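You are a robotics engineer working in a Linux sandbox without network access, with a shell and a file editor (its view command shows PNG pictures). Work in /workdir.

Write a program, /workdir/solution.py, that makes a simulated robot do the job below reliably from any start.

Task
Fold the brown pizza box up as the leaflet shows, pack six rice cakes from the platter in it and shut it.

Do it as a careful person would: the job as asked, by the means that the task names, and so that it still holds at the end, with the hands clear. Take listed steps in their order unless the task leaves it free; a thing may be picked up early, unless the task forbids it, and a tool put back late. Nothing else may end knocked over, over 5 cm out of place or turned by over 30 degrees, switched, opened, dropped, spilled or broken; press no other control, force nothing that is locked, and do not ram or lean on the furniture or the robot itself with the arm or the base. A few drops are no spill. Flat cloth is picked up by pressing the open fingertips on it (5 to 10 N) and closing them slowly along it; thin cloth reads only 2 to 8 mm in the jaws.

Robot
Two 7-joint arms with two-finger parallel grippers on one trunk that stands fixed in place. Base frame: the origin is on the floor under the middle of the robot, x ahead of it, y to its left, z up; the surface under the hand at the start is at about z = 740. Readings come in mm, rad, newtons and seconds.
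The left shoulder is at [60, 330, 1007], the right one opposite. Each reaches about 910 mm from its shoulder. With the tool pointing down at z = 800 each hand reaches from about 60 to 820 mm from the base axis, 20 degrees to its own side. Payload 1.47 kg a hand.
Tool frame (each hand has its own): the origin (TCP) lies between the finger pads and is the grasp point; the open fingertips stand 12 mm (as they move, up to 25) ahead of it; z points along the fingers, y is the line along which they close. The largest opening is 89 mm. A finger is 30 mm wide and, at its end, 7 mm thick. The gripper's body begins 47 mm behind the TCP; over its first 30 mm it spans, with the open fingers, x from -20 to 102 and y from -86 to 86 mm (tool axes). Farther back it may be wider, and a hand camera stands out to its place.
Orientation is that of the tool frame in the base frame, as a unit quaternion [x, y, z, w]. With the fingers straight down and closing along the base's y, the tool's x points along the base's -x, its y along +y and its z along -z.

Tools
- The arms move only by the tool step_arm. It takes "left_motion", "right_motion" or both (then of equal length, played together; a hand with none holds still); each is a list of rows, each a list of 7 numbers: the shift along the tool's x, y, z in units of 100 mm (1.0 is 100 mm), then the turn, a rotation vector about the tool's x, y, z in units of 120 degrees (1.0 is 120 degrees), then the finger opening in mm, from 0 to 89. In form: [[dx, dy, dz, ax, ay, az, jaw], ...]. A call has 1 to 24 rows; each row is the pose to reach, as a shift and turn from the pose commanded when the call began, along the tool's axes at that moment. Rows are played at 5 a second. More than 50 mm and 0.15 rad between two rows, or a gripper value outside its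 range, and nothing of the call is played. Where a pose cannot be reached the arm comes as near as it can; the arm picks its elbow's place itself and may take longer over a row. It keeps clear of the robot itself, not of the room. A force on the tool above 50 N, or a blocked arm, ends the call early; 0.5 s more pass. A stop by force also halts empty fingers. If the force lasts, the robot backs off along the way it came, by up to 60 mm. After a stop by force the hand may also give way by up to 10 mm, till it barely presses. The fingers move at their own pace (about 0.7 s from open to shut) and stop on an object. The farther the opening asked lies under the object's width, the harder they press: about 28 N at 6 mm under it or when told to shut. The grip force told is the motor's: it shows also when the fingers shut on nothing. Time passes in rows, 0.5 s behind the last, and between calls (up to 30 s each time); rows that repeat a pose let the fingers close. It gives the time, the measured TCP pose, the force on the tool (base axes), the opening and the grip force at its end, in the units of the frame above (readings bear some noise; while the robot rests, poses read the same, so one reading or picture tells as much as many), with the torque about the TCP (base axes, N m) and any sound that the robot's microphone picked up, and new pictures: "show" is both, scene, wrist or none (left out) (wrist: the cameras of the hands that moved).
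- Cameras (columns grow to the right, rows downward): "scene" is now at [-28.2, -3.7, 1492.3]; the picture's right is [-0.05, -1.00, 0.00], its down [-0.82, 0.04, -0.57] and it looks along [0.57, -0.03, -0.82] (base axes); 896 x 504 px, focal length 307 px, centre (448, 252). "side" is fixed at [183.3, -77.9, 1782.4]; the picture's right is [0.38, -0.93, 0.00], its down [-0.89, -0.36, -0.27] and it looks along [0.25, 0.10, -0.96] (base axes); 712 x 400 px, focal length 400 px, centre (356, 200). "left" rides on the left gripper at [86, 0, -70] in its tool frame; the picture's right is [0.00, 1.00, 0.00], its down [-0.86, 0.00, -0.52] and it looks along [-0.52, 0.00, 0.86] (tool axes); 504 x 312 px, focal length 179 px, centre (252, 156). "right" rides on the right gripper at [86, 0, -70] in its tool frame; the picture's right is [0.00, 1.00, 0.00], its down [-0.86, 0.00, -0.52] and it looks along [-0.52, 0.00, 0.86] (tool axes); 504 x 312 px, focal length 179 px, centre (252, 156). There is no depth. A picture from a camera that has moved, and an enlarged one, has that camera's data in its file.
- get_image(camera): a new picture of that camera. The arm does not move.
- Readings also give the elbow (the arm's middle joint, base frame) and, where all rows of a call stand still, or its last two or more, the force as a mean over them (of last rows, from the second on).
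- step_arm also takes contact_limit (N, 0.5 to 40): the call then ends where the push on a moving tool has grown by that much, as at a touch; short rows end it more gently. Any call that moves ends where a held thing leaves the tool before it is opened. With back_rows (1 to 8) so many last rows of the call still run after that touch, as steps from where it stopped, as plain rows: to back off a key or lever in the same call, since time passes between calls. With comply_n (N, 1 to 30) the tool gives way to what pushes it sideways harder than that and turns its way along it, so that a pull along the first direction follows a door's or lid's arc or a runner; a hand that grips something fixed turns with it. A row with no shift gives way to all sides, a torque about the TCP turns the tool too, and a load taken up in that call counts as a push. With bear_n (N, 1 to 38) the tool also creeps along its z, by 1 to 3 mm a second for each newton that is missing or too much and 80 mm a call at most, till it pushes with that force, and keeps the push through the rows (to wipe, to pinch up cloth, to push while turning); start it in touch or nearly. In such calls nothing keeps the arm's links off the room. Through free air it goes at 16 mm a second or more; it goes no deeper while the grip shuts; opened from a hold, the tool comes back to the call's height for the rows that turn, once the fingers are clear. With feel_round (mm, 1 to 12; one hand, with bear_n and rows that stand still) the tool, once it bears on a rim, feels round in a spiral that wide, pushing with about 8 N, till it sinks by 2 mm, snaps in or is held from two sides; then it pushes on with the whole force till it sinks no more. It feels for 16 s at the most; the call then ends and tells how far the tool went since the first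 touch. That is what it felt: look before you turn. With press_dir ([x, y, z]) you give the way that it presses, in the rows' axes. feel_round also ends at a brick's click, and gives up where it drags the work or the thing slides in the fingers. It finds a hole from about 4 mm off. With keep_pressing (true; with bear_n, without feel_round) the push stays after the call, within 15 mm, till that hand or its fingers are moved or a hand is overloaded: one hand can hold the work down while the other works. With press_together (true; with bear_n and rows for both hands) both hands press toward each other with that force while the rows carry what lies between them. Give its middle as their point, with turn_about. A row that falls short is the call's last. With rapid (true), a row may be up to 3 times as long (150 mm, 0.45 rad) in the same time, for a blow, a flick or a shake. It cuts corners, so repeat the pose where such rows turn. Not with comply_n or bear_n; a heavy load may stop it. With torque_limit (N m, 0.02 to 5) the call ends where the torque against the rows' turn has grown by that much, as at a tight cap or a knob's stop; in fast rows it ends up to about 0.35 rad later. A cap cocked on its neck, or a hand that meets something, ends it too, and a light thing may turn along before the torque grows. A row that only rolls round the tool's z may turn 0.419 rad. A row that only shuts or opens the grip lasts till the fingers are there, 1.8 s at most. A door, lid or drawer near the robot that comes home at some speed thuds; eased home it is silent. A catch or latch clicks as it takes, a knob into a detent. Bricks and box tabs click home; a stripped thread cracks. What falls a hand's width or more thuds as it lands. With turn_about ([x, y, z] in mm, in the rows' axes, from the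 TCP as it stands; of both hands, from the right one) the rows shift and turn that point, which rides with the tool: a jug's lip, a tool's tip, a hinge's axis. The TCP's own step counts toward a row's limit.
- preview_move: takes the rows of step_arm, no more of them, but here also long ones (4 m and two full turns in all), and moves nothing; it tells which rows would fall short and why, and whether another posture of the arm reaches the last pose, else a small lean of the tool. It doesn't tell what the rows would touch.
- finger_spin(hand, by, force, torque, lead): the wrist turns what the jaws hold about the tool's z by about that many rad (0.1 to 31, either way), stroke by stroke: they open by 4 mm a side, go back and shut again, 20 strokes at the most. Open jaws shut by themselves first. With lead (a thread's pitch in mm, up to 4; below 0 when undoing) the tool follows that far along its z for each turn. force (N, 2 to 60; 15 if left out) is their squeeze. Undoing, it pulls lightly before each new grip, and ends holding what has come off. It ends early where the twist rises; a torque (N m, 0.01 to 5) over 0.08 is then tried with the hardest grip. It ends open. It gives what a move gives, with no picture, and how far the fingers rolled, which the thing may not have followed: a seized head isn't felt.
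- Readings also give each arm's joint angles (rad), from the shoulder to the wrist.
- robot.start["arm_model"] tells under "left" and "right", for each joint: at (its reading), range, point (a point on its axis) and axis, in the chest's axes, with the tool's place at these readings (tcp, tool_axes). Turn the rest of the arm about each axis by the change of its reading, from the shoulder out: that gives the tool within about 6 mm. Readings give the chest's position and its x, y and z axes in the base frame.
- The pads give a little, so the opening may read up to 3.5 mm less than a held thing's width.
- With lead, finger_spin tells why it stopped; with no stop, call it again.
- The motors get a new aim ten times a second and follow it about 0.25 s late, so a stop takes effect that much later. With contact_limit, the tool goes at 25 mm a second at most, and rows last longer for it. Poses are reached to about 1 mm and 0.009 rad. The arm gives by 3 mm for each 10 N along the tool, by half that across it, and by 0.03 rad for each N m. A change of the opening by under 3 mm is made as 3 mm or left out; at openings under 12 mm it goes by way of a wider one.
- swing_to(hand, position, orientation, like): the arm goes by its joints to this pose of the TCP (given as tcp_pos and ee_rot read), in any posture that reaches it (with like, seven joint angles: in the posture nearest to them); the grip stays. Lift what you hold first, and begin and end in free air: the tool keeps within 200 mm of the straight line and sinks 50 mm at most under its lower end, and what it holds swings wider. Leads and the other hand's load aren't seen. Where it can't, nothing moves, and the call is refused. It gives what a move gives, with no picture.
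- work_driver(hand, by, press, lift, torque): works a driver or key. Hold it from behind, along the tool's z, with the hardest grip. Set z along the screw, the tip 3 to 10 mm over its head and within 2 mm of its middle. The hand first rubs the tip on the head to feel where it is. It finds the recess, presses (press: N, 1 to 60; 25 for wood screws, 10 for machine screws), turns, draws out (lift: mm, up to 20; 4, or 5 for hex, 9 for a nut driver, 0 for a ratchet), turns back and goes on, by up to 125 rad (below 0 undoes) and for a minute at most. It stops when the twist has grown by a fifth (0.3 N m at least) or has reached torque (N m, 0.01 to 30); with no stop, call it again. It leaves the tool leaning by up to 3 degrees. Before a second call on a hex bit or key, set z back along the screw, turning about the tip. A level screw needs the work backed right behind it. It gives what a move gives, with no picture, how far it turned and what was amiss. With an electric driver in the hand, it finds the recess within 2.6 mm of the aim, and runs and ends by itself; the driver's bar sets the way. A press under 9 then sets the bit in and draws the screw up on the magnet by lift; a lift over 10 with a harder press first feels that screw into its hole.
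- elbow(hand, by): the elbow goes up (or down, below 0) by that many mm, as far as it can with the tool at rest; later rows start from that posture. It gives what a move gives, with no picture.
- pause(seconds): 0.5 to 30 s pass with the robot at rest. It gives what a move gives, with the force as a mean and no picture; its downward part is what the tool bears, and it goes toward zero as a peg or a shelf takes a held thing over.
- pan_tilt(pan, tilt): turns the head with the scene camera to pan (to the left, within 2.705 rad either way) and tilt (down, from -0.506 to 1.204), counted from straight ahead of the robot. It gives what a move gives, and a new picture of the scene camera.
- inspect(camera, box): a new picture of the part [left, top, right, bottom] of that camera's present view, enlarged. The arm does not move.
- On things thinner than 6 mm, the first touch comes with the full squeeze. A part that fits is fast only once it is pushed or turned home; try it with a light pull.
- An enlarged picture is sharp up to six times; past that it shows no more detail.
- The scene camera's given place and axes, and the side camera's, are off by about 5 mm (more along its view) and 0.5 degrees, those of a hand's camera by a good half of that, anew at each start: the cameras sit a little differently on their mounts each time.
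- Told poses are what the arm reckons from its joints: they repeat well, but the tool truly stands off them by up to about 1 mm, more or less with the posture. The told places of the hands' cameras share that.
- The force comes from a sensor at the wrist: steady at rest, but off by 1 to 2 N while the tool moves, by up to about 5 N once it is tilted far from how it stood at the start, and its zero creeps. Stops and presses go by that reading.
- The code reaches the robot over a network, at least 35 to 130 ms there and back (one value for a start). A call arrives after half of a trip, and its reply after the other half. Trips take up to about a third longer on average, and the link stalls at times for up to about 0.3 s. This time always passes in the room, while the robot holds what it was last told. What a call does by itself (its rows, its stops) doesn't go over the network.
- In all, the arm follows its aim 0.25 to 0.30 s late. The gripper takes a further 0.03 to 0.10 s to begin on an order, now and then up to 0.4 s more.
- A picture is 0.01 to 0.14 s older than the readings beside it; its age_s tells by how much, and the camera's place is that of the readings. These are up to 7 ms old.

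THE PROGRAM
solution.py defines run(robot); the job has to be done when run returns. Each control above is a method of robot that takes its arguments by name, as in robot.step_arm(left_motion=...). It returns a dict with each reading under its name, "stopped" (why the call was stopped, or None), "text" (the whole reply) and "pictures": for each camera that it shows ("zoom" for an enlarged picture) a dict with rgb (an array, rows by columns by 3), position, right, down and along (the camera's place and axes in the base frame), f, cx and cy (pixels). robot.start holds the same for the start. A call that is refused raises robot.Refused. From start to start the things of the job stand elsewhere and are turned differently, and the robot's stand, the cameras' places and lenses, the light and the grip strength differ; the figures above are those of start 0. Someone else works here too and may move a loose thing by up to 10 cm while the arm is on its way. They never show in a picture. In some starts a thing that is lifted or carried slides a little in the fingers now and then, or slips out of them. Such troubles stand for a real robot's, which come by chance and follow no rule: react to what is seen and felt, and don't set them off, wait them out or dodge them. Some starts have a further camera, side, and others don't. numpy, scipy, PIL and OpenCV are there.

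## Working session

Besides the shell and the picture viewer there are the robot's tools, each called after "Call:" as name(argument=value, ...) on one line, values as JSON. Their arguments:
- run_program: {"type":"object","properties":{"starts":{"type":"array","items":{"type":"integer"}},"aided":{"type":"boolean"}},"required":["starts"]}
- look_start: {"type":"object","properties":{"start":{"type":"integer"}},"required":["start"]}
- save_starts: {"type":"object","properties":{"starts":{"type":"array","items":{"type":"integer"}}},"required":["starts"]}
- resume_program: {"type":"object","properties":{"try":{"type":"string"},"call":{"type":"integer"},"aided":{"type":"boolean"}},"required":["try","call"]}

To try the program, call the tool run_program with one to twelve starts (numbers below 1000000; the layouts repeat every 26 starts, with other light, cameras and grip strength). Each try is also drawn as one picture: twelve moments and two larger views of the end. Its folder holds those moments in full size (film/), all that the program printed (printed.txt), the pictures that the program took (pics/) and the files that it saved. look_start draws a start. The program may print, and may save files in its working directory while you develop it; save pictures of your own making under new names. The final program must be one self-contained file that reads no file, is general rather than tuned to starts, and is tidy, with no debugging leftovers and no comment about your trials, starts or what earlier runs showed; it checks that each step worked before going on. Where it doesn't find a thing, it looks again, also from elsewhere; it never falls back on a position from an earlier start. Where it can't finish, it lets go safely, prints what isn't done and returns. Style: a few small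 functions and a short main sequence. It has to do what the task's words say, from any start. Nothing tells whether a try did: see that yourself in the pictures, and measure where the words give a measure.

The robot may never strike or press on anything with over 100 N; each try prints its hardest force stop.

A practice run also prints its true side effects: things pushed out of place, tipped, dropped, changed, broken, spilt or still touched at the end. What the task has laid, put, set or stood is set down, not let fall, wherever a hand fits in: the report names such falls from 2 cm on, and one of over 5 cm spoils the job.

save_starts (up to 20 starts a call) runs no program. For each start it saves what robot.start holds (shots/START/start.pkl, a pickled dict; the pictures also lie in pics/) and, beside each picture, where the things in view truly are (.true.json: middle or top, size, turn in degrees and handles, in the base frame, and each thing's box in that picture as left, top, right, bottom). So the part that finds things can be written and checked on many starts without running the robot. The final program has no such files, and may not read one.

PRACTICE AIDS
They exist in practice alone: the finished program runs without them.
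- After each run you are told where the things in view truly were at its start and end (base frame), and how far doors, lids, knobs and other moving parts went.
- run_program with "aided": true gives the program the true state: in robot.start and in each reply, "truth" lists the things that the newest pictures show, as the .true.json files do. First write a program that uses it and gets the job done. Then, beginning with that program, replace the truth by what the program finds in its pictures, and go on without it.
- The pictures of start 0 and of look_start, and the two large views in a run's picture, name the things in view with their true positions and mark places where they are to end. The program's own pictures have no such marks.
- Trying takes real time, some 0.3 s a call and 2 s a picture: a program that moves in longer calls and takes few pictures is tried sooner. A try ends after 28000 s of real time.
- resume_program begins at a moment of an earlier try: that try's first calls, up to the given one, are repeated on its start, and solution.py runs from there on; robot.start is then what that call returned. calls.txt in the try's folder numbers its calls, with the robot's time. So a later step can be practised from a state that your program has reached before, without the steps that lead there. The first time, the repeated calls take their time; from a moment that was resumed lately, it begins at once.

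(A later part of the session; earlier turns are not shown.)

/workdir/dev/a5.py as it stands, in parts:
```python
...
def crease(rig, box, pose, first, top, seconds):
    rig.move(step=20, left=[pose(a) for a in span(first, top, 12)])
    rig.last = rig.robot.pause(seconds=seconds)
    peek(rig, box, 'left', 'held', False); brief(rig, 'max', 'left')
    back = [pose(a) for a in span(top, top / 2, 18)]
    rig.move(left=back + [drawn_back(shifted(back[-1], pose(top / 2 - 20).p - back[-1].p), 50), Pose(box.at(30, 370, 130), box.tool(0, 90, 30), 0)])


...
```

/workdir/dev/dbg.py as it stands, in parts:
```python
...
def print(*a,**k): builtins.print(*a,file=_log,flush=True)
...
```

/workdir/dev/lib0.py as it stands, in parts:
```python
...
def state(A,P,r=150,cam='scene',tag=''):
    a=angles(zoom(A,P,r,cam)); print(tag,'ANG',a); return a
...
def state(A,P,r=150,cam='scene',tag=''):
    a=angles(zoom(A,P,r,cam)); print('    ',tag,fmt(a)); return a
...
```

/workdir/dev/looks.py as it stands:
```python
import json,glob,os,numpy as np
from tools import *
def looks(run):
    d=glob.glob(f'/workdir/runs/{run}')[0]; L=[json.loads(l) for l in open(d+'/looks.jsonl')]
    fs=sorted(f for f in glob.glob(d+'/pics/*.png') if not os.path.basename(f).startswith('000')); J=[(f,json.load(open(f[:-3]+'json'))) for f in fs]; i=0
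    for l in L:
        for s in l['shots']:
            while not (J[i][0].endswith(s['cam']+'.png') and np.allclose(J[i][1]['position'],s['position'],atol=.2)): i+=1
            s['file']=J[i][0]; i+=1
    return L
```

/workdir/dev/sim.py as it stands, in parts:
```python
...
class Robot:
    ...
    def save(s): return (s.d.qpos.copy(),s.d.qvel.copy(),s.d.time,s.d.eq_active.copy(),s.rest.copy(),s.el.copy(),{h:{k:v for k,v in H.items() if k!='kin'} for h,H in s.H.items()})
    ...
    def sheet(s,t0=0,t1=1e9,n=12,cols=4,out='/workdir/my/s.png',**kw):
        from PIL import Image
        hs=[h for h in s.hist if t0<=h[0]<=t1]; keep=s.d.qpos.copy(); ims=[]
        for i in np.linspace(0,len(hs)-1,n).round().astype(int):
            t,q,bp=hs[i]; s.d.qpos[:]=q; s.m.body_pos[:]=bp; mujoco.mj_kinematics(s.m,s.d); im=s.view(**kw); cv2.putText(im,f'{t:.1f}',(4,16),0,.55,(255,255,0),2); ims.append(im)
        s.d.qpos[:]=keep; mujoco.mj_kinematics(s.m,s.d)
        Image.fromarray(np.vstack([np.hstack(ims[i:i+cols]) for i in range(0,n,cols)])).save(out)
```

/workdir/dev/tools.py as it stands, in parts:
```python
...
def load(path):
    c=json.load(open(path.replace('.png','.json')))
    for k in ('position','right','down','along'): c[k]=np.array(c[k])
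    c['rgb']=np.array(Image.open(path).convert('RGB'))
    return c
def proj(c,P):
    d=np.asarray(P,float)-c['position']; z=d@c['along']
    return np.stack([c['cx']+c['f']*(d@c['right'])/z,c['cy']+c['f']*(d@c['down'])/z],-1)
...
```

View /workdir/my/s.png

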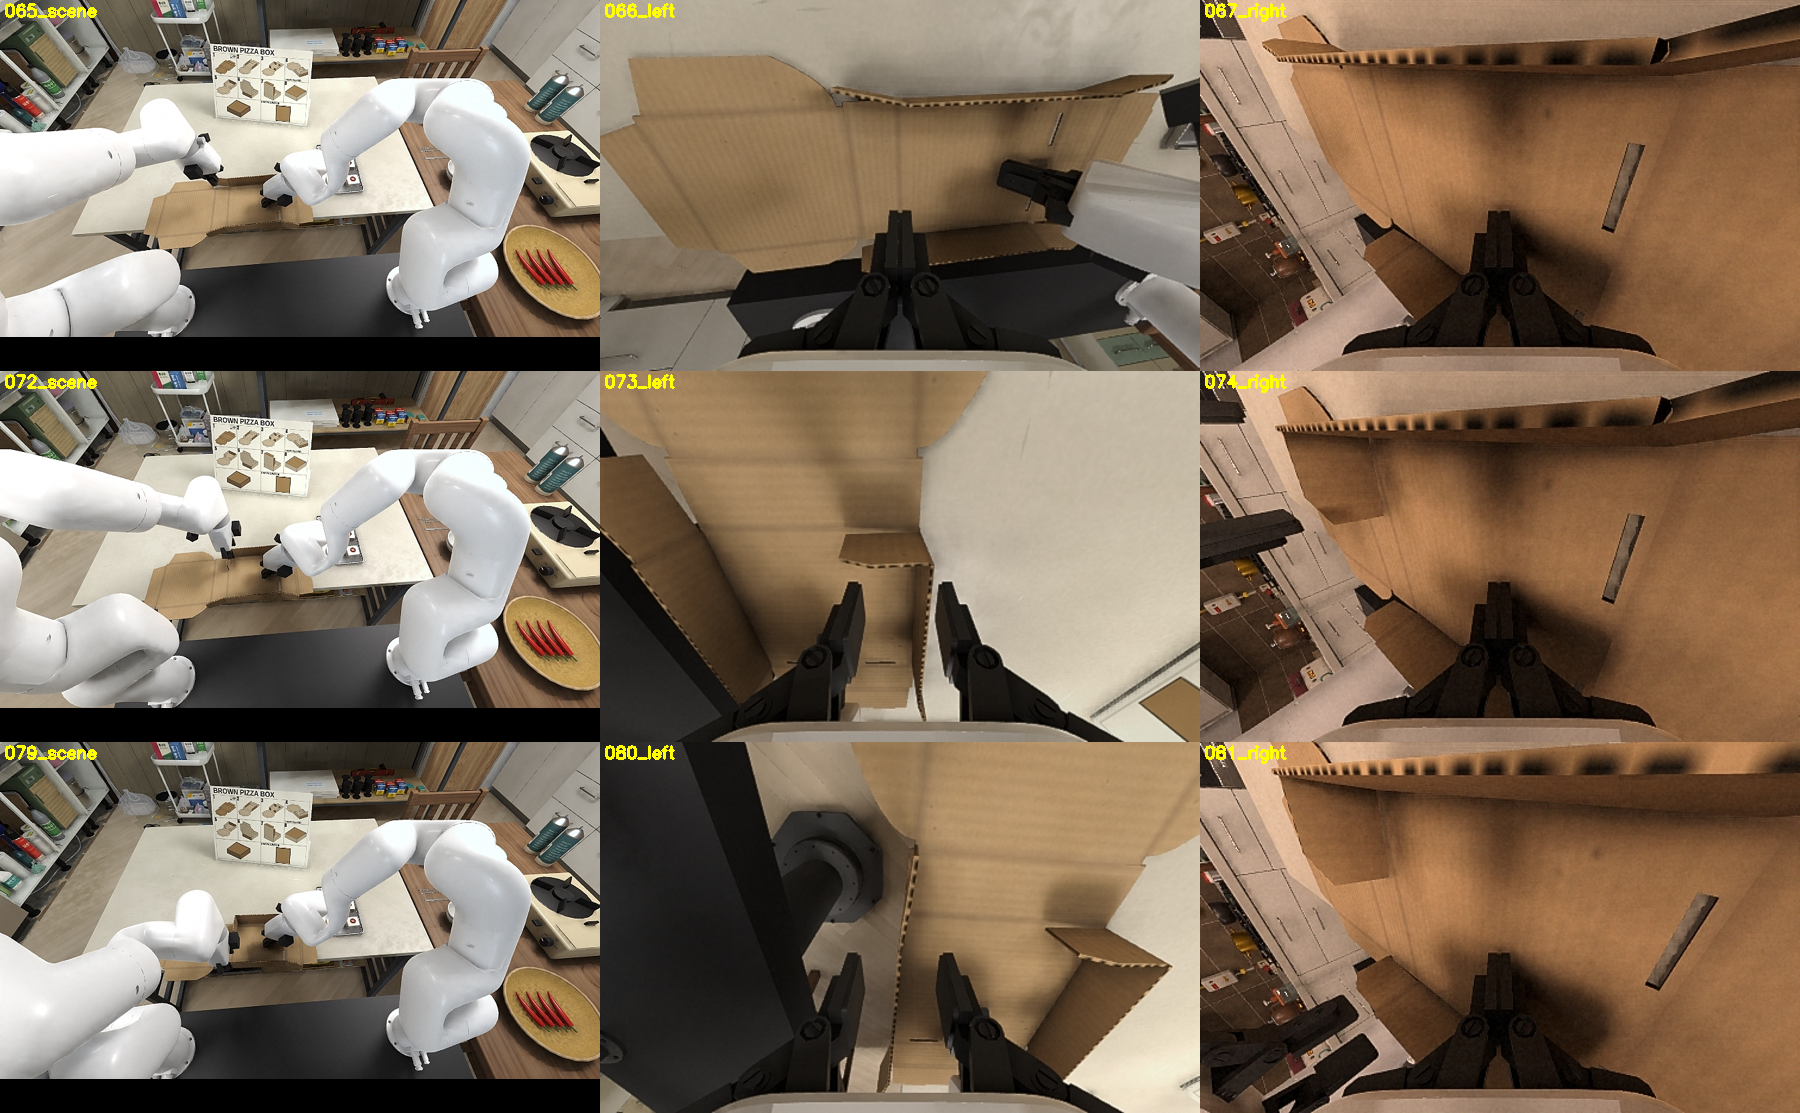

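```bash
cd /workdir/dev; python3 - <<'E'
from looks import *
L=looks('025_start7')
fs=[]
for l in L:
    if l['tag']=='cake' and l['t']<385:
        r=l['readings']; print(l['t'],r['right_tcp_pos'],r['right_gripper_width'],r['right_grip_force'])
        fs+=[s['file'] for s in l['shots']]
sheet(fs[:2]+fs[4:],'/workdir/my/s.png',3,600)
E
```

```text
308.0 [425.8, -168.4, 827.6] 58.1 0.1
314.9 [351.4, 32.5, 841.0] 41.9 6.1
321.7 [425.1, -241.4, 828.0] 57.8 0.0
328.9 [350.8, -36.5, 841.1] 42.2 3.7
335.0 [500.8, -168.4, 827.9] 58.1 0.1
343.1 [400.1, 33.4, 840.5] 41.9 3.1
349.9 [499.6, -240.1, 827.3] 58.1 0.1
357.2 [399.9, -37.1, 840.7] 42.2 3.4
363.7 [574.5, -166.3, 827.5] 58.1 0.0
372.8 [449.5, 33.1, 840.6] 41.2 0.1
377.0 [575.6, -169.8, 827.1] 58.1 0.1
383.6 [448.5, 33.5, 840.6] 41.2 0.0
```

View /workdir/my/s.png

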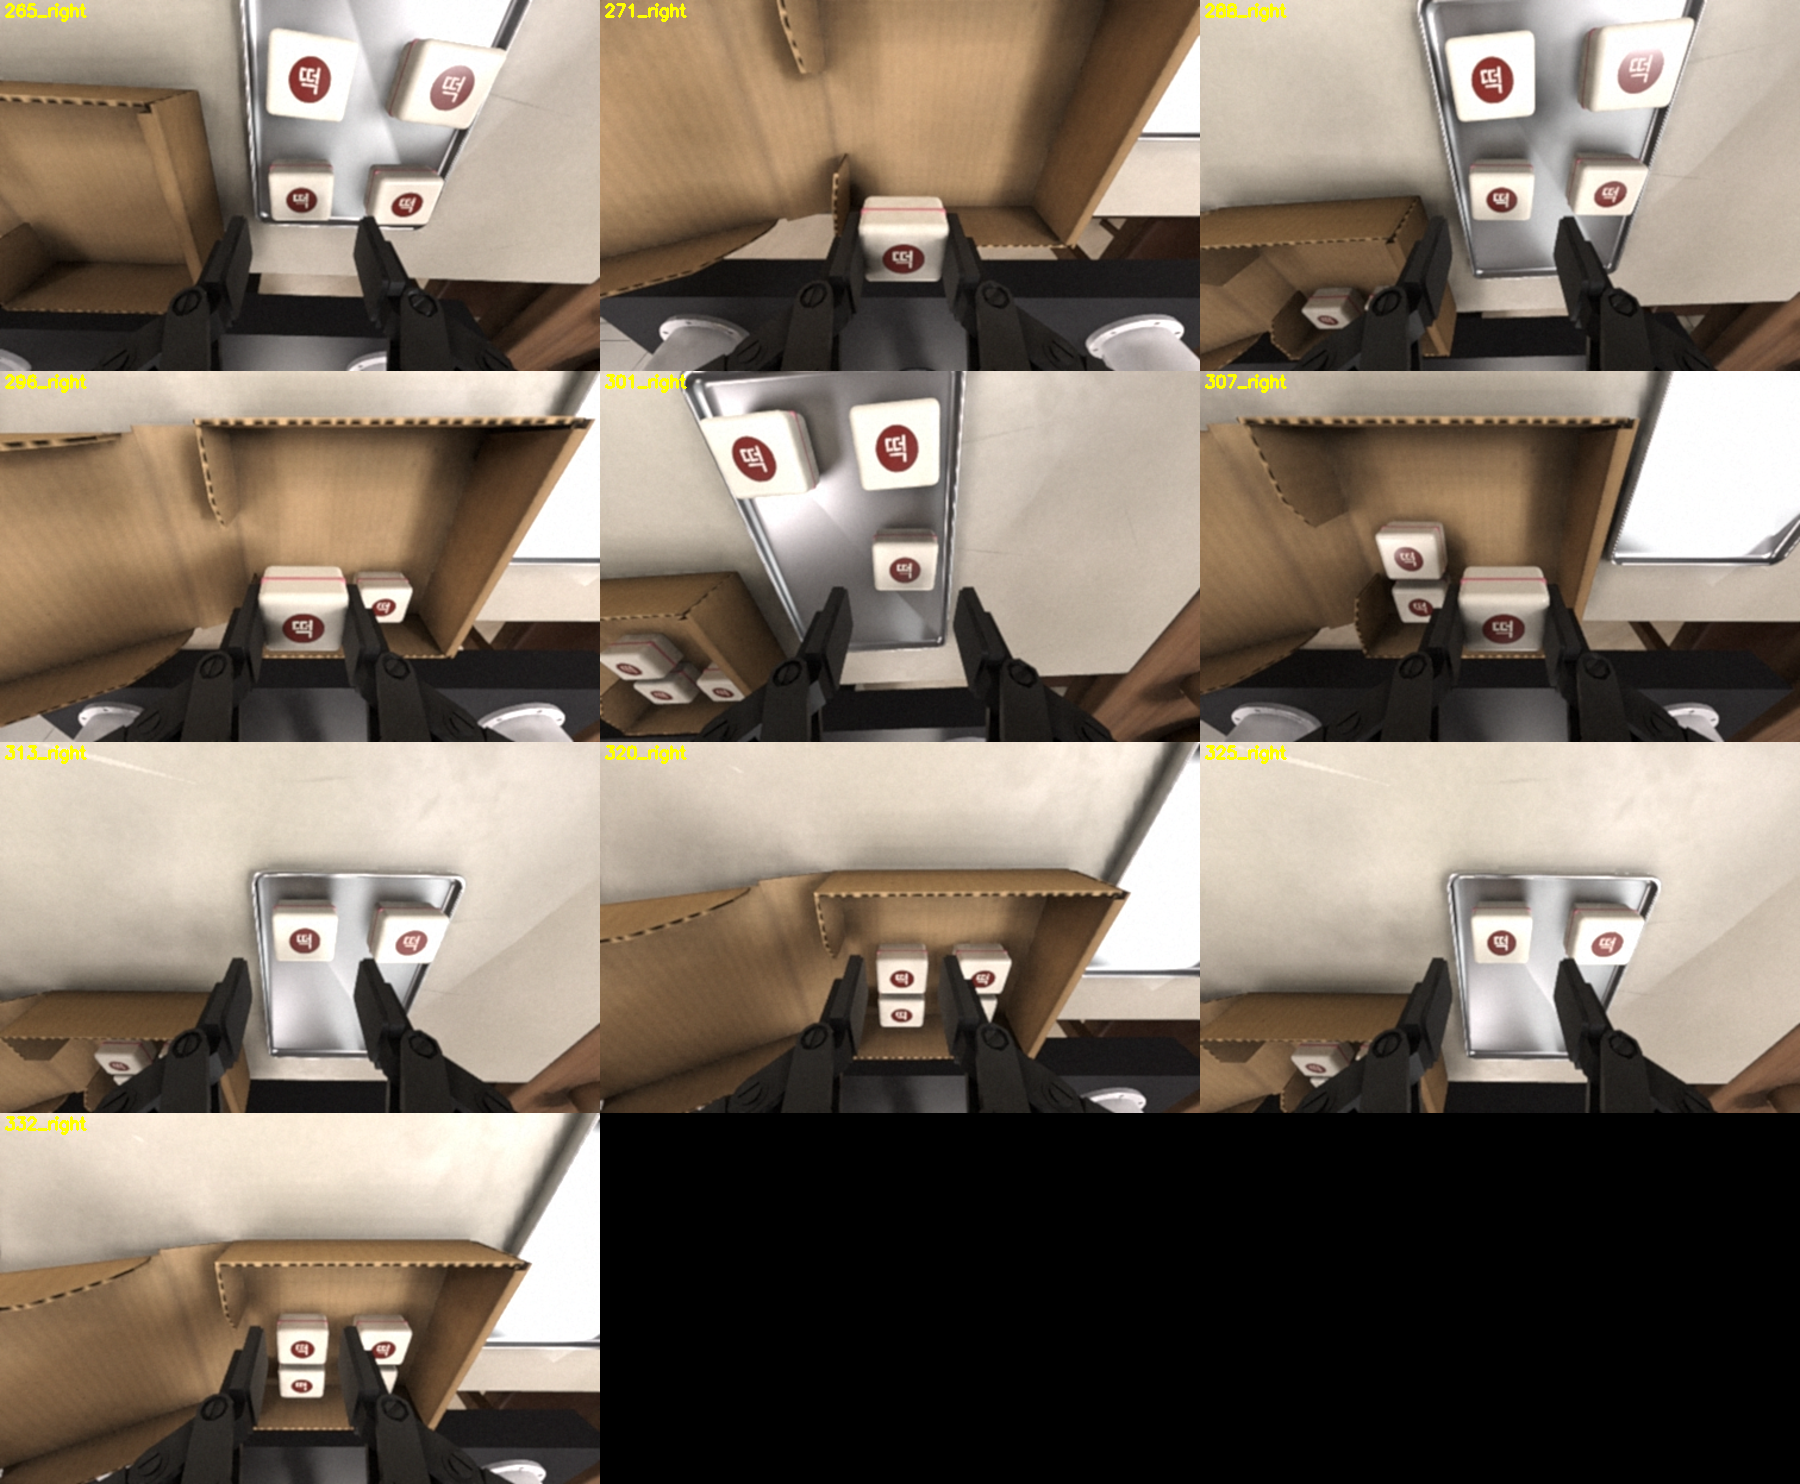

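```bash
cd /workdir/dev; cat > data.py <<'E'
"""Recorded looks with a filled-in true state."""
import pickle,os,glob,json,numpy as np
from looks import looks
from tools import load
NAMES='nS fS nFE fFE nBE fBE FW WT IW BW LID nW fW FL'.split()
def run(name):
    c=f'/tmp/data_{name}.pkl'
    if os.path.exists(c): return pickle.load(open(c,'rb'))
    L=looks(name); st={k:0. for k in NAMES}; out=[]
    for l in L:
        st=dict(st,**l['seen']); 
        out.append(dict(tag=l['tag'],t=l['t'],true=st,seen=l['seen'],prior=l['prior'],edge=l['edge'],files={s['cam']:s['file'] for s in l['shots']},readings=l['readings'],things=[t for s in l['shots'] for t in s['truth']]))
    d=dict(name=name,looks=out,start={c:f'/workdir/runs/{name}/pics/000_{c}.png' for c in('scene','left','right')})
    pickle.dump(d,open(c,'wb')); return d
RUNS=sorted(os.path.basename(p) for p in glob.glob('/workdir/runs/02[45]_*'))
E
python3 - <<'E'
from data import *
from tools import *
for n in RUNS:
    d=run(n); l=d['looks'][0]; t=l['true']; s=n
    for cam in('left','right','scene'):
        c=load(l['files'][cam]); rgb=c['rgb'].astype(float)
        def med(P):
            uv=proj(c,P).astype(int); ok=(uv>=0).all(1)&(uv[:,0]<rgb.shape[1])&(uv[:,1]<rgb.shape[0]); return np.median(rgb[uv[ok,1],uv[ok,0]],0)
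        g=np.array([(t['x']+u,t['y']+v,743) for u in range(-80,81,10) for v in range(-190,300,10)]); card=med(g)
        g=np.array([(t['x']+u,t['y']+v,740) for u in (150,160,170,-150,-160) for v in range(-190,300,10)]); tab=med(g)
        ti=lambda q: np.log((q[0]+8)/(q[2]+8))
        s+=f' | {cam[0]} f={c["f"]:.0f} {card.astype(int)} {ti(card):.2f} {tab.astype(int)} {ti(tab):.2f}'
    print(s[4:])
E
ls ../runs/025_start7/pics | head -8; cat ../runs/025_start7/pics/000_left.json
```

```text
start0 | l f=179 [180 152 112] 0.45 [220 215 197] 0.11 | r f=179 [159 133  92] 0.51 [191 186 164] 0.15 | s f=307 [147 128  92] 0.44 [174 176 159] 0.09
start1 | l f=179 [166 143 113] 0.36 [207 207 199] 0.04 | r f=179 [156 133 102] 0.40 [197 194 182] 0.08 | s f=365 [179 155 120] 0.38 [200 198 186] 0.07
start11 | l f=179 [151 125  88] 0.50 [190 182 161] 0.16 | r f=179 [169 141 101] 0.48 [208 200 179] 0.14 | s f=314 [185 151 109] 0.50 [218 203 180] 0.18
start13 | l f=179 [165 142 109] 0.39 [200 198 188] 0.06 | r f=179 [140 123  96] 0.35 [174 176 169] 0.03 | s f=408 [162 141 111] 0.36 [191 191 183] 0.04
start16 | l f=179 [180 154 110] 0.47 [217 212 190] 0.13 | r f=179 [183 153 110] 0.48 [223 214 192] 0.14 | s f=326 [177 146 102] 0.52 [209 198 172] 0.19
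start17 | l f=179 [183 150 103] 0.54 [224 212 183] 0.19 | r f=179 [178 152 106] 0.49 [217 213 187] 0.14 | s f=344 [187 155 108] 0.52 [221 211 181] 0.19
start2 | l f=179 [153 132 101] 0.39 [179 178 168] 0.06 | r f=179 [160 128  89] 0.55 [196 181 159] 0.20 | s f=389 [162 140 105] 0.41 [183 182 170] 0.07
start24 | l f=179 [185 151 108] 0.51 [220 208 186] 0.16 | r f=179 [164 140 102] 0.45 [201 199 182] 0.10 | s f=372 [163 133  94] 0.52 [190 177 157] 0.18
start25 | l f=179 [149 122  84] 0.53 [183 174 154] 0.16 | r f=179 [150 122  83] 0.55 [184 175 152] 0.18 | s f=312 [205 161 112] 0.57 [244 220 190] 0.24
start4 | l f=179 [159 129  90] 0.53 [187 176 156] 0.17 | r f=179 [154 133  94] 0.46 [188 188 169] 0.10 | s f=405 [183 151 106] 0.52 [219 208 182] 0.18
start6 | l f=179 [210 163 113] 0.59 [252 225 193] 0.26 | r f=179 [168 138 100] 0.49 [201 191 171] 0.15 | s f=384 [164 132  93] 0.53 [194 181 161] 0.18
start7 | l f=179 [180 155 121] 0.38 [222 221 212] 0.04 | r f=179 [153 123  90] 0.50 [190 177 163] 0.15 | s f=318 [184 156 120] 0.41 [222 218 206] 0.07
start0 | l f=179 [180 153 112] 0.45 [220 216 198] 0.10 | r f=179 [158 132  92] 0.51 [191 186 163] 0.15 | s f=307 [147 128  92] 0.44 [175 176 160] 0.09
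start10 | l f=179 [236 205 152] 0.42 [255 255 254] 0.00 | r f=179 [212 180 132] 0.45 [254 254 236] 0.07 | s f=394 [164 136  96] 0.50 [195 186 164] 0.17
start12 | l f=179 [169 146 107] 0.43 [208 208 188] 0.10 | r f=179 [170 137  97] 0.53 [209 196 175] 0.17 | s f=392 [187 160 118] 0.44 [215 210 192] 0.11
start14 | l f=179 [155 139 111] 0.31 [196 203 199] -0.01 | r f=179 [171 155 122] 0.32 [208 216 207] 0.00 | s f=310 [171 152 125] 0.30 [203 207 205] -0.01
start28 | l f=179 [166 141 109] 0.40 [200 195 183] 0.09 | r f=179 [162 139 106] 0.40 [198 196 186] 0.06 | s f=326 [176 152 124] 0.33 [202 201 201] 0.00
start37 | l f=179 [144 124  96] 0.38 [174 174 167] 0.04 | r f=179 [167 141 108] 0.41 [201 197 186] 0.07 | s f=362 [167 142 108] 0.41 [195 191 180] 0.08
start42 | l f=179 [153 135  99] 0.41 [186 188 174] 0.06 | r f=179 [163 138 100] 0.46 [202 198 181] 0.11 | s f=382 [187 166 126] 0.38 [222 225 211] 0.05
start43 | l f=179 [187 158 117] 0.44 [230 223 206] 0.11 | r f=179 [160 140 107] 0.38 [195 198 188] 0.04 | s f=415 [171 141 103] 0.48 [206 196 178] 0.14
start51 | l f=179 [180 154 115] 0.42 [215 212 194] 0.10 | r f=179 [193 169 130] 0.38 [240 241 227] 0.05 | s f=324 [170 149 114] 0.38 [204 204 192] 0.06
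start7 | l f=179 [180 155 121] 0.38 [223 222 212] 0.05 | r f=179 [153 123  90] 0.50 [190 178 163] 0.15 | s f=318 [185 156 120] 0.41 [223 219 207] 0.07
start8 | l f=179 [193 168 127] 0.40 [237 238 221] 0.07 | r f=179 [168 146 108] 0.42 [207 206 189] 0.09 | s f=392 [163 137 101] 0.45 [194 189 173] 0.11
start9 | l f=179 [153 125  88] 0.52 [189 178 159] 0.17 | r f=179 [177 126  83] 0.71 [220 183 152] 0.35 | s f=350 [173 146 107] 0.45 [203 197 181] 0.11
000_left.json
000_left.png
000_right.json
000_right.png
000_scene.json
000_scene.png
000_side.json
000_side.png
{"position": [372.0, 62.9, 1065.7], "right": [-0.0003, 1.0, -0.0], "down": [0.8563, 0.0003, 0.5165], "along": [0.5165, 0.0002, -0.8563], "f": 179.3, "cx": 252.0, "cy": 156.0, "age_s": 0.034}
```

```bash
cd /workdir/dev; cat > geo.py <<'E'
import re
from collections import namedtuple

import cv2
import numpy as np
from scipy.ndimage import gaussian_filter1d, map_coordinates
from scipy.optimize import least_squares
from scipy.spatial.transform import Rotation

X, Y, Z = np.eye(3)
HANDS = ("left", "right")
TABLE = 740.0
CARD = 3.0


def vec(*values):
    return np.array(values, float)


def unit(v):
    return v / np.linalg.norm(v, axis=-1, keepdims=True)


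def turn(axis, degrees):
    return Rotation.from_rotvec(np.asarray(axis, float) * np.radians(degrees))


def matrix(axis, degrees=1):
    return cv2.Rodrigues(np.radians(degrees) * np.asarray(axis, float))[0]


def span(a, b, step=8):
    return np.linspace(a, b, int(np.ceil(abs(b - a) / step)) + 1)


def ramp(x, a, b, at_a, at_b):
    return np.interp(x, [a, b], [at_a, at_b])


def mirrored(outline):
    return [(-u, v) for u, v in outline[::-1]]


def symmetric(half):
    return half + mirrored(half)


SIDE = [(86.5, -88), (136.5, -88), (136.5, 88), (86.5, 88)]
FRONT_EAR = [(89.5, -147), (124, -147), (134, -127), (134, -88), (89.5, -88)]
BACK_EAR = [(89.5, 88), (134, 88), (134, 124), (124, 144), (89.5, 144)]
WING = [(82, 147.5), (90.5, 149.7), (98.5, 155.5), (107.5, 165.7), (116, 179), (124, 192), (124, 289), (82, 305)]
Panel = namedtuple("Panel", "parent pivot axis outline")
PANELS = {
    "floor": Panel(None, 91.5 * Y, -X, symmetric([(86.5, -91.5), (86.5, 91.5)])),
    "nS": Panel("floor", -86.5 * X, Y, mirrored(SIDE)),
    "fS": Panel("floor", 86.5 * X, -Y, SIDE),
    "nFE": Panel("nS", -88 * Y, -X, mirrored(FRONT_EAR)),
    "fFE": Panel("fS", -88 * Y, -X, FRONT_EAR),
    "nBE": Panel("nS", 88 * Y, X, mirrored(BACK_EAR)),
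    "fBE": Panel("fS", 88 * Y, X, BACK_EAR),
    "FW": Panel("floor", -91.5 * Y, -X, symmetric([(87, -141.5), (87, -91.5)])),
    "WT": Panel("FW", -141.5 * Y, -X, symmetric([(83, -148.5), (83, -141.5)])),
    "IW": Panel("WT", -148.5 * Y, -X, symmetric([(81, -195.5), (83, -148.5)])),
    "BW": Panel(None, 91.5 * Y, X, symmetric([(86.5, 91.5), (86.5, 141.5)])),
    "LID": Panel("BW", 141.5 * Y, X, symmetric([(82, 141.5), (82, 314)])),
    "nW": Panel("LID", -82 * X, Y, mirrored(WING)),
    "fW": Panel("LID", 82 * X, -Y, WING),
    "FL": Panel("LID", 314 * Y, X, symmetric([(77, 314), (65.5, 354)])),
}


class Box(dict):
    """x, y and yaw of the floor's middle and the angle of each panel at its crease."""

    def __missing__(self, name):
        return 0.0

    def but(self, **changes):
        return Box(self, **changes)

    def frame(self, name=None):
        if name is None:
            return matrix(Z, self["yaw"]), vec(self["x"], self["y"], TABLE + CARD / 2)
        panel = PANELS[name]
        R, t = self.frame(panel.parent)
        fold = matrix(panel.axis, self[name])
        return R @ fold, t + R @ (panel.pivot - fold @ panel.pivot)

    def frames(self):
        return tuple(map(np.array, zip(*map(self.frame, PANELS))))

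    def at(self, u, v, w=0, on=None):
        R, t = self.frame(on)
        return R @ vec(u, v, w) + t

    def way(self, u, v, w=0, on=None):
        return self.frame(on)[0] @ vec(u, v, w)

    def tool(self, camera, towards=0, lean=0):
        return tool(camera + self["yaw"], towards + self["yaw"], lean)
E
cat > see.py <<'E'


Marks = namedtuple("Marks", "panel place along")


def rim_marks():
    """Places along the rim of both faces of each panel, with the rim's direction there."""
    rows = []
    for index, panel in enumerate(PANELS.values()):
        corners = np.array(panel.outline)
        for a, b in zip(corners, np.roll(corners, -1, 0)):
            count = round(np.linalg.norm(b - a) / 6)
            rows += [(index, (*a + (b - a) * (k + 0.5) / count, w), (*unit(b - a), 0)) for k in range(count) for w in (-CARD / 2, CARD / 2)]
    return Marks(*map(np.array, zip(*rows)))


RIM = rim_marks()


def placed(frames, marks):
    R, t = frames[0][marks.panel], frames[1][marks.panel]
    return np.einsum("nij,nj->ni", R, marks.place) + t, np.einsum("nij,nj->ni", R, marks.along)


def first_hit(frames, eye, points):
    """How far along the rays from the eye (0) through the points (1) they meet card."""
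    nearest = np.full(len(points), np.inf)
    for panel, R, t in zip(PANELS.values(), *frames):
        corners = np.array(panel.outline)
        outward = unit(np.roll(corners, -1, 0) - corners) @ [[0, -1], [1, 0]]
        normals = np.vstack([np.pad(outward, ((0, 0), (0, 1))), Z, -Z]) @ R.T
        room = np.r_[(outward * corners).sum(1), CARD / 2, CARD / 2] + normals @ (t - eye)
        rate = (points - eye) @ normals.T + 1e-9
        enter = np.where(rate < 0, room / rate, 0).max(1)
        leave = np.where(rate > 0, room / rate, np.inf).min(1)
        nearest = np.where(enter < leave, np.minimum(nearest, enter), nearest)
    return nearest


def tint_of(rgb):
    return np.log((rgb[..., 0] + 8.0) / (rgb[..., 2] + 8.0))


def table_tint(picture):
    rgb = picture["rgb"].astype(float)
    return np.median(tint_of(rgb)[rgb[..., 2] >= np.percentile(rgb[..., 2], 85)])


class View:
    """A picture with its camera."""

    def __init__(self, camera, picture, neutral):
        self.camera, self.f, self.centre = camera, picture["f"], vec(picture["cx"], picture["cy"]) - 0.5
        self.told = vec(*picture["position"]), vec(picture["right"], picture["down"], picture["along"])
        self.eye, self.axes = self.told
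        rgb = cv2.GaussianBlur(picture["rgb"].astype(np.float32), (0, 0), 0.6)
        self.rgb = rgb
        self.warmth = rgb[..., 0] + 8 - (rgb[..., 2] + 8) * np.exp(neutral)
        self.brown = np.clip((tint_of(rgb) - neutral - 0.09) / 0.16, 0, 1) * np.clip(self.warmth / 8 - 0.5, 0, 1)
        self.light = np.log(rgb.mean(2) + 15)

    def mount(self, error):
        """Corrects the camera's told place by a shift and a turn in its own axes."""
        self.eye = self.told[0] + error[:3] @ self.told[1]
        self.axes = matrix(error[3:]) @ self.told[1]
        return self

    def depth(self, points):
        return np.maximum((points - self.eye) @ self.axes[2], 1)

    def pixel(self, points):
        return self.centre + self.f * ((points - self.eye) @ self.axes[:2].T) / self.depth(points)[..., None]

    def point(self, pixels, height):
        rays = self.axes[2] + (pixels - self.centre) @ self.axes[:2] / self.f
        return self.eye + rays * (height - self.eye[2]) / rays[..., 2:]

    def shows(self, points, margin=4):
        pixels = self.pixel(points)
        return (self.depth(points) > 40) & (pixels > margin).all(-1) & (pixels < vec(*self.brown.shape[::-1]) - margin).all(-1)

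    def read(self, layer, pixels, outside="nearest"):
        return map_coordinates(layer, np.moveaxis(pixels[..., ::-1], -1, 0), order=1, mode=outside)

    def across(self, points, along):
        """The direction in the picture, and the step in space for one pixel, across a line to its right."""
        side = unit(np.cross(points - self.eye, along))
        way = unit(side @ self.axes[:2].T)
        return way, side / (way * (self.pixel(points + side) - self.pixel(points))).sum(-1, keepdims=True)


def outline_marks(box, view):
    """The rim marks that lie on the box's outline in a view, running so that the card is on one side."""
    frames = box.frames()
    points, along = placed(frames, RIM)
    marks = Marks(*(a[view.shows(points)] for a in RIM))
    points, along = placed(frames, marks)
    _, step = view.across(points, along)
    card = np.isfinite(first_hit(frames, view.eye, np.vstack([points + k * step for k in (-5, -2, -0.1, 0.1, 2, 5)]))).reshape(6, -1)
    forward, backward = card[:3].all(0) & ~card[3:].any(0), card[3:].all(0) & ~card[:3].any(0)
    marks = marks._replace(along=marks.along * np.where(backward, -1, 1)[:, None])
    return Marks(*(a[forward | backward] for a in marks))


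def match_outline(box, view, reach):
    """For each mark on the outline, the place across it, within `reach` mm, where brown ends in the picture."""
    marks = outline_marks(box, view)
    points, along = placed(box.frames(), marks)
    way, step = view.across(points, along)
    size = np.linalg.norm(step, axis=1)
    offsets = np.arange(-24, 24.1, 0.5)
    line = view.pixel(points)[:, None] + way[:, None] * offsets[:, None]
    brown = gaussian_filter1d(view.read(view.brown, line), 1.5)
    fall = -gaussian_filter1d(view.read(view.warmth, line), 1.5, order=1)
    ends = (np.roll(brown, 6, 1) > 0.6) & (np.roll(brown, -6, 1) < 0.4)
    score = np.where(ends & (np.abs(offsets) < np.minimum(20, 1.5 + reach / size)[:, None]), fall, 0)
    rows, best = np.arange(len(score)), score.argmax(1)
    before, peak, after = (fall[rows, np.clip(best + k, 0, len(offsets) - 1)] for k in (-1, 0, 1))
    found = (score[rows, best] > 0.3) & (peak > before) & (peak > after)
    target = (line[rows, best] * way).sum(1) + (after - before) / (4 * (2 * peak - before - after) + 1e-9)
    return Marks(*(a[found] for a in marks)), way[found], target[found], (0.5 + 0.6 / size)[found], len(found)


MOUNT_SLACK = vec(2, 2, 3, 0.3, 0.3, 0.3)


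def fit(guess, views, slack, mounts=None, reaches=(14, 7, 3, 2)):
    """Fits the values named in `slack`, and the cameras' mounts if given, to the outline. Also tells the share that agrees."""
    def unpack(values):
        if mounts:
            mounts.update(zip(HANDS, values[len(slack):].reshape(2, 6) * MOUNT_SLACK))
            for view in views:
                view.mount(mounts[view.camera])
        return guess.but(**{name: guess[name] + value * slack[name] for name, value in zip(slack, values)})

    def misses(values):
        frames = unpack(values).frames()
        return np.concatenate([((view.pixel(placed(frames, marks)[0]) * way).sum(1) - target) / noise
                               for view, (marks, way, target, noise, _) in zip(views, matches)])

    values = np.zeros(len(slack) + 12 * bool(mounts))
    for reach in reaches:
        matches = [match_outline(unpack(values), view, reach) for view in views]
        values = least_squares(lambda v: np.r_[misses(v), 3 * v], values, loss="cauchy", f_scale=reach / 3, max_nfev=8, diff_step=None).x
    return unpack(values), (np.abs(misses(values)) < 1.5).sum() / max(60, sum(match[-1] for match in matches))
E
cat > pv.py <<'E'
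import sys,time; from data import *
from PIL import Image
exec(open('/workdir/dev/geo.py').read()+open('/workdir/dev/see.py').read())
def tbox(l):
    t=l['true']; b=Box({k:v for k,v in t.items() if k!='tilt'})
    if t.get('tilt',0)>5: b['floor']=t['tilt']; b['BW']=0
    return b
def draw(view,box,reach=3):
    im=cv2.resize(np.clip(view.rgb,0,255).astype(np.uint8),None,fx=2,fy=2,interpolation=cv2.INTER_CUBIC)
    m=outline_marks(box,view)
    for p in view.pixel(placed(box.frames(),m)[0]): cv2.circle(im,tuple(((p*2+.5)*16).astype(int)),24,(255,0,0),-1,16,4)
    m=match_outline(box,view,reach)[0]
    for p in view.pixel(placed(box.frames(),m)[0]): cv2.circle(im,tuple(((p*2+.5)*16).astype(int)),24,(0,255,0),-1,16,4)
    return im
def grid(ims,cols=2,out='/workdir/my/s.png',w=None):
    if w: ims=[cv2.resize(i,(w,int(i.shape[0]*w/i.shape[1])),interpolation=cv2.INTER_AREA) for i in ims]
    h=max(i.shape[0] for i in ims); ims=[np.pad(i,((0,h-i.shape[0]),(0,0),(0,0))) for i in ims]
    ims=ims+[ims[0]*0]*(-len(ims)%cols); Image.fromarray(np.vstack([np.hstack(ims[i:i+cols]) for i in range(0,len(ims),cols)])).save(out)
class Run:
    def __init__(s,name):
        s.d=run(name); s.L=s.d['looks']; s.neutral={c:table_tint(load(f)) for c,f in s.d['start'].items()}; s.mounts={h:np.zeros(6) for h in HANDS}
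    def view(s,cam,f): return View(cam,load(f),s.neutral[cam]).mount(s.mounts.get(cam,np.zeros(6)))
    def views(s,l): return [s.view(c,l['files'][c]) for c in HANDS if c in l['files']]
    def calibrate(s):
        vs=[s.view(c,s.d['start'][c]) for c in HANDS]+s.views(s.L[0])
        b,q=fit(tbox(s.L[0]).but(),vs,dict(x=20,y=20,yaw=5),s.mounts); return b,q,vs
np.set_printoptions(precision=2,suppress=True,linewidth=200)
E
python3 - <<'E'
from pv import *
for n in RUNS:
    R=Run(n); t=time.time(); b,q,vs=R.calibrate(); T=tbox(R.L[0])
    print(n[4:],vec(*R.neutral.values()),vec(*[b[k]-T[k] for k in('x','y','yaw')]),round(q,2),R.mounts['left'],R.mounts['right'],round(time.time()-t,1))
grid([draw(v,b) for v in vs])
E
```

```text
start0 [-0.01  0.1   0.12] [ 0.3  -0.85 -0.22] 0.92 [ 0.71 -1.93  7.6   0.92 -0.02 -0.26] [-0.63 -0.34  9.23  0.01 -0.29 -0.25] 0.9
start1 [0.02 0.03 0.07] [0.56 0.94 0.04] 0.91 [ 4.07 -1.97  2.08  0.4  -0.02  0.36] [-3.33 -4.07 -1.46  0.22  0.23  0.01] 0.9
start11 [0.07 0.14 0.04] [0.42 1.44 0.04] 0.91 [ 0.26 -2.56  6.92  0.51  0.36  0.07] [-2.34  0.    3.79  0.42  0.24 -0.16] 0.8
start13 [-0.02  0.05  0.01] [-0.3   1.17  0.19] 0.89 [ 1.28  0.3  -0.07  0.47  0.    0.47] [-1.31 -0.88  4.95  0.56  0.07  0.07] 0.9
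start16 [0.08 0.11 0.12] [ 0.12  1.5  -0.18] 0.92 [ 0.12 -1.83  4.37  0.4   0.24 -0.13] [ 0.08 -1.67  1.31  0.15  0.15 -0.21] 0.9
start17 [0.1  0.19 0.12] [0.85 0.26 0.11] 0.93 [ 0.31 -4.16 -2.75  0.55 -0.08 -0.02] [-1.09 -1.95  0.35  0.05 -0.03  0.11] 0.9
start2 [0.   0.05 0.18] [0.17 0.64 0.17] 0.92 [ 0.57  0.34 -3.03  0.26 -0.09  0.29] [-3.82 -1.96  0.53 -0.01  0.13  0.21] 0.8
start24 [0.09 0.16 0.09] [ 0.18  1.07 -0.03] 0.93 [ 5.29 -1.76  4.87  0.01 -0.05 -0.12] [-2.05 -7.03  5.21  0.26 -0.07 -0.39] 0.9
start25 [0.16 0.14 0.16] [-0.3   0.47  0.08] 0.88 [ 0.01 -3.75  5.67  0.32  0.15  0.21] [-2.99 -0.36  1.31  0.08 -0.08  0.08] 0.9
start4 [0.07 0.16 0.09] [-0.91  0.07  0.19] 0.9 [-1.64 -4.55 -3.88  0.37 -0.07  0.05] [-2.43 -0.6  -0.24  0.26 -0.46  0.4 ] 0.9
start6 [0.08 0.21 0.11] [-0.15  1.44  0.32] 0.9 [-0.14 -0.09  0.57 -0.05  0.06  0.23] [ 1.38 -0.88 -0.48  0.12 -0.24  0.46] 0.9
start7 [0.   0.03 0.06] [-0.45  0.88  0.25] 0.92 [-0.27 -0.1  -4.    0.37 -0.44  0.11] [-2.73 -3.48  5.25  0.39 -0.08  0.34] 1.0
start0 [-0.01  0.1   0.12] [ 0.27 -0.88 -0.22] 0.92 [ 0.73 -1.94  7.56  0.92 -0.01 -0.26] [-0.64 -0.42  9.29  0.01 -0.29 -0.25] 0.9
start10 [0.07 0.03 0.  ] [0.56 1.56 0.23] 0.88 [ 1.63 -2.9  -7.25  0.64  0.03  0.44] [ 0.44 -3.5   5.36  0.43 -0.24 -0.11] 0.9
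start12 [0.01 0.08 0.14] [0.01 1.13 0.04] 0.93 [ 1.94 -0.35 -1.71  0.01 -0.14  0.32] [-1.76  0.09  6.62 -0.3  -0.27  0.63] 0.9
start14 [-0.04 -0.02  0.  ] [-0.49  0.83 -0.01] 0.91 [ 0.36 -2.63 -4.31  0.24  0.02 -0.01] [ 0.86 -4.33  0.66 -0.08  0.   -0.24] 0.9
start28 [-0.01  0.07  0.  ] [-0.68 -0.4   0.02] 0.92 [ 0.28 -0.89  4.37  0.14  0.18  0.02] [-1.35 -3.35 -0.04  0.37 -0.09 -0.05] 0.9
start37 [0.   0.03 0.06] [ 0.49  0.06 -0.34] 0.93 [-0.04 -6.77 -0.15  0.49  0.03 -0.32] [ 1.46  0.07 -0.26  0.37  0.2  -0.4 ] 0.9
start42 [-0.    0.05  0.09] [-0.04  1.73 -0.03] 0.91 [-2.62 -3.52  2.6   0.52  0.26  0.02] [-1.17  0.39 -3.28  0.02 -0.2   0.01] 0.9
start43 [0.05 0.08 0.02] [0.67 0.46 0.25] 0.92 [ 2.05  0.28 -0.6   0.3   0.12  0.08] [ 2.35 -1.74  3.95  0.29 -0.33 -0.05] 1.0
start51 [-0.02  0.09  0.02] [1.15 0.69 0.37] 0.88 [ 2.7  -0.94  0.69  0.42  0.06  0.8 ] [-1.67 -4.61  2.24  0.49 -0.29 -0.07] 1.0
start7 [0.   0.03 0.06] [-0.45  0.9   0.22] 0.92 [-0.22 -0.12 -3.99  0.37 -0.43  0.09] [-2.86 -3.3   5.05  0.35 -0.08  0.31] 1.4
start8 [0.02 0.05 0.07] [ 0.77  0.73 -0.22] 0.91 [ 0.81 -0.35  0.14  0.39 -0.41  0.08] [ 0.15 -4.63  1.32  0.21  0.46 -0.29] 1.4
start9 [0.01 0.15 0.3 ] [-1.59 -0.    0.08] 0.93 [ 1.84 -2.37 -1.33  0.24  0.43  0.02] [-1.44 -0.21 -3.22  0.01 -0.32  0.2 ] 1.7
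```

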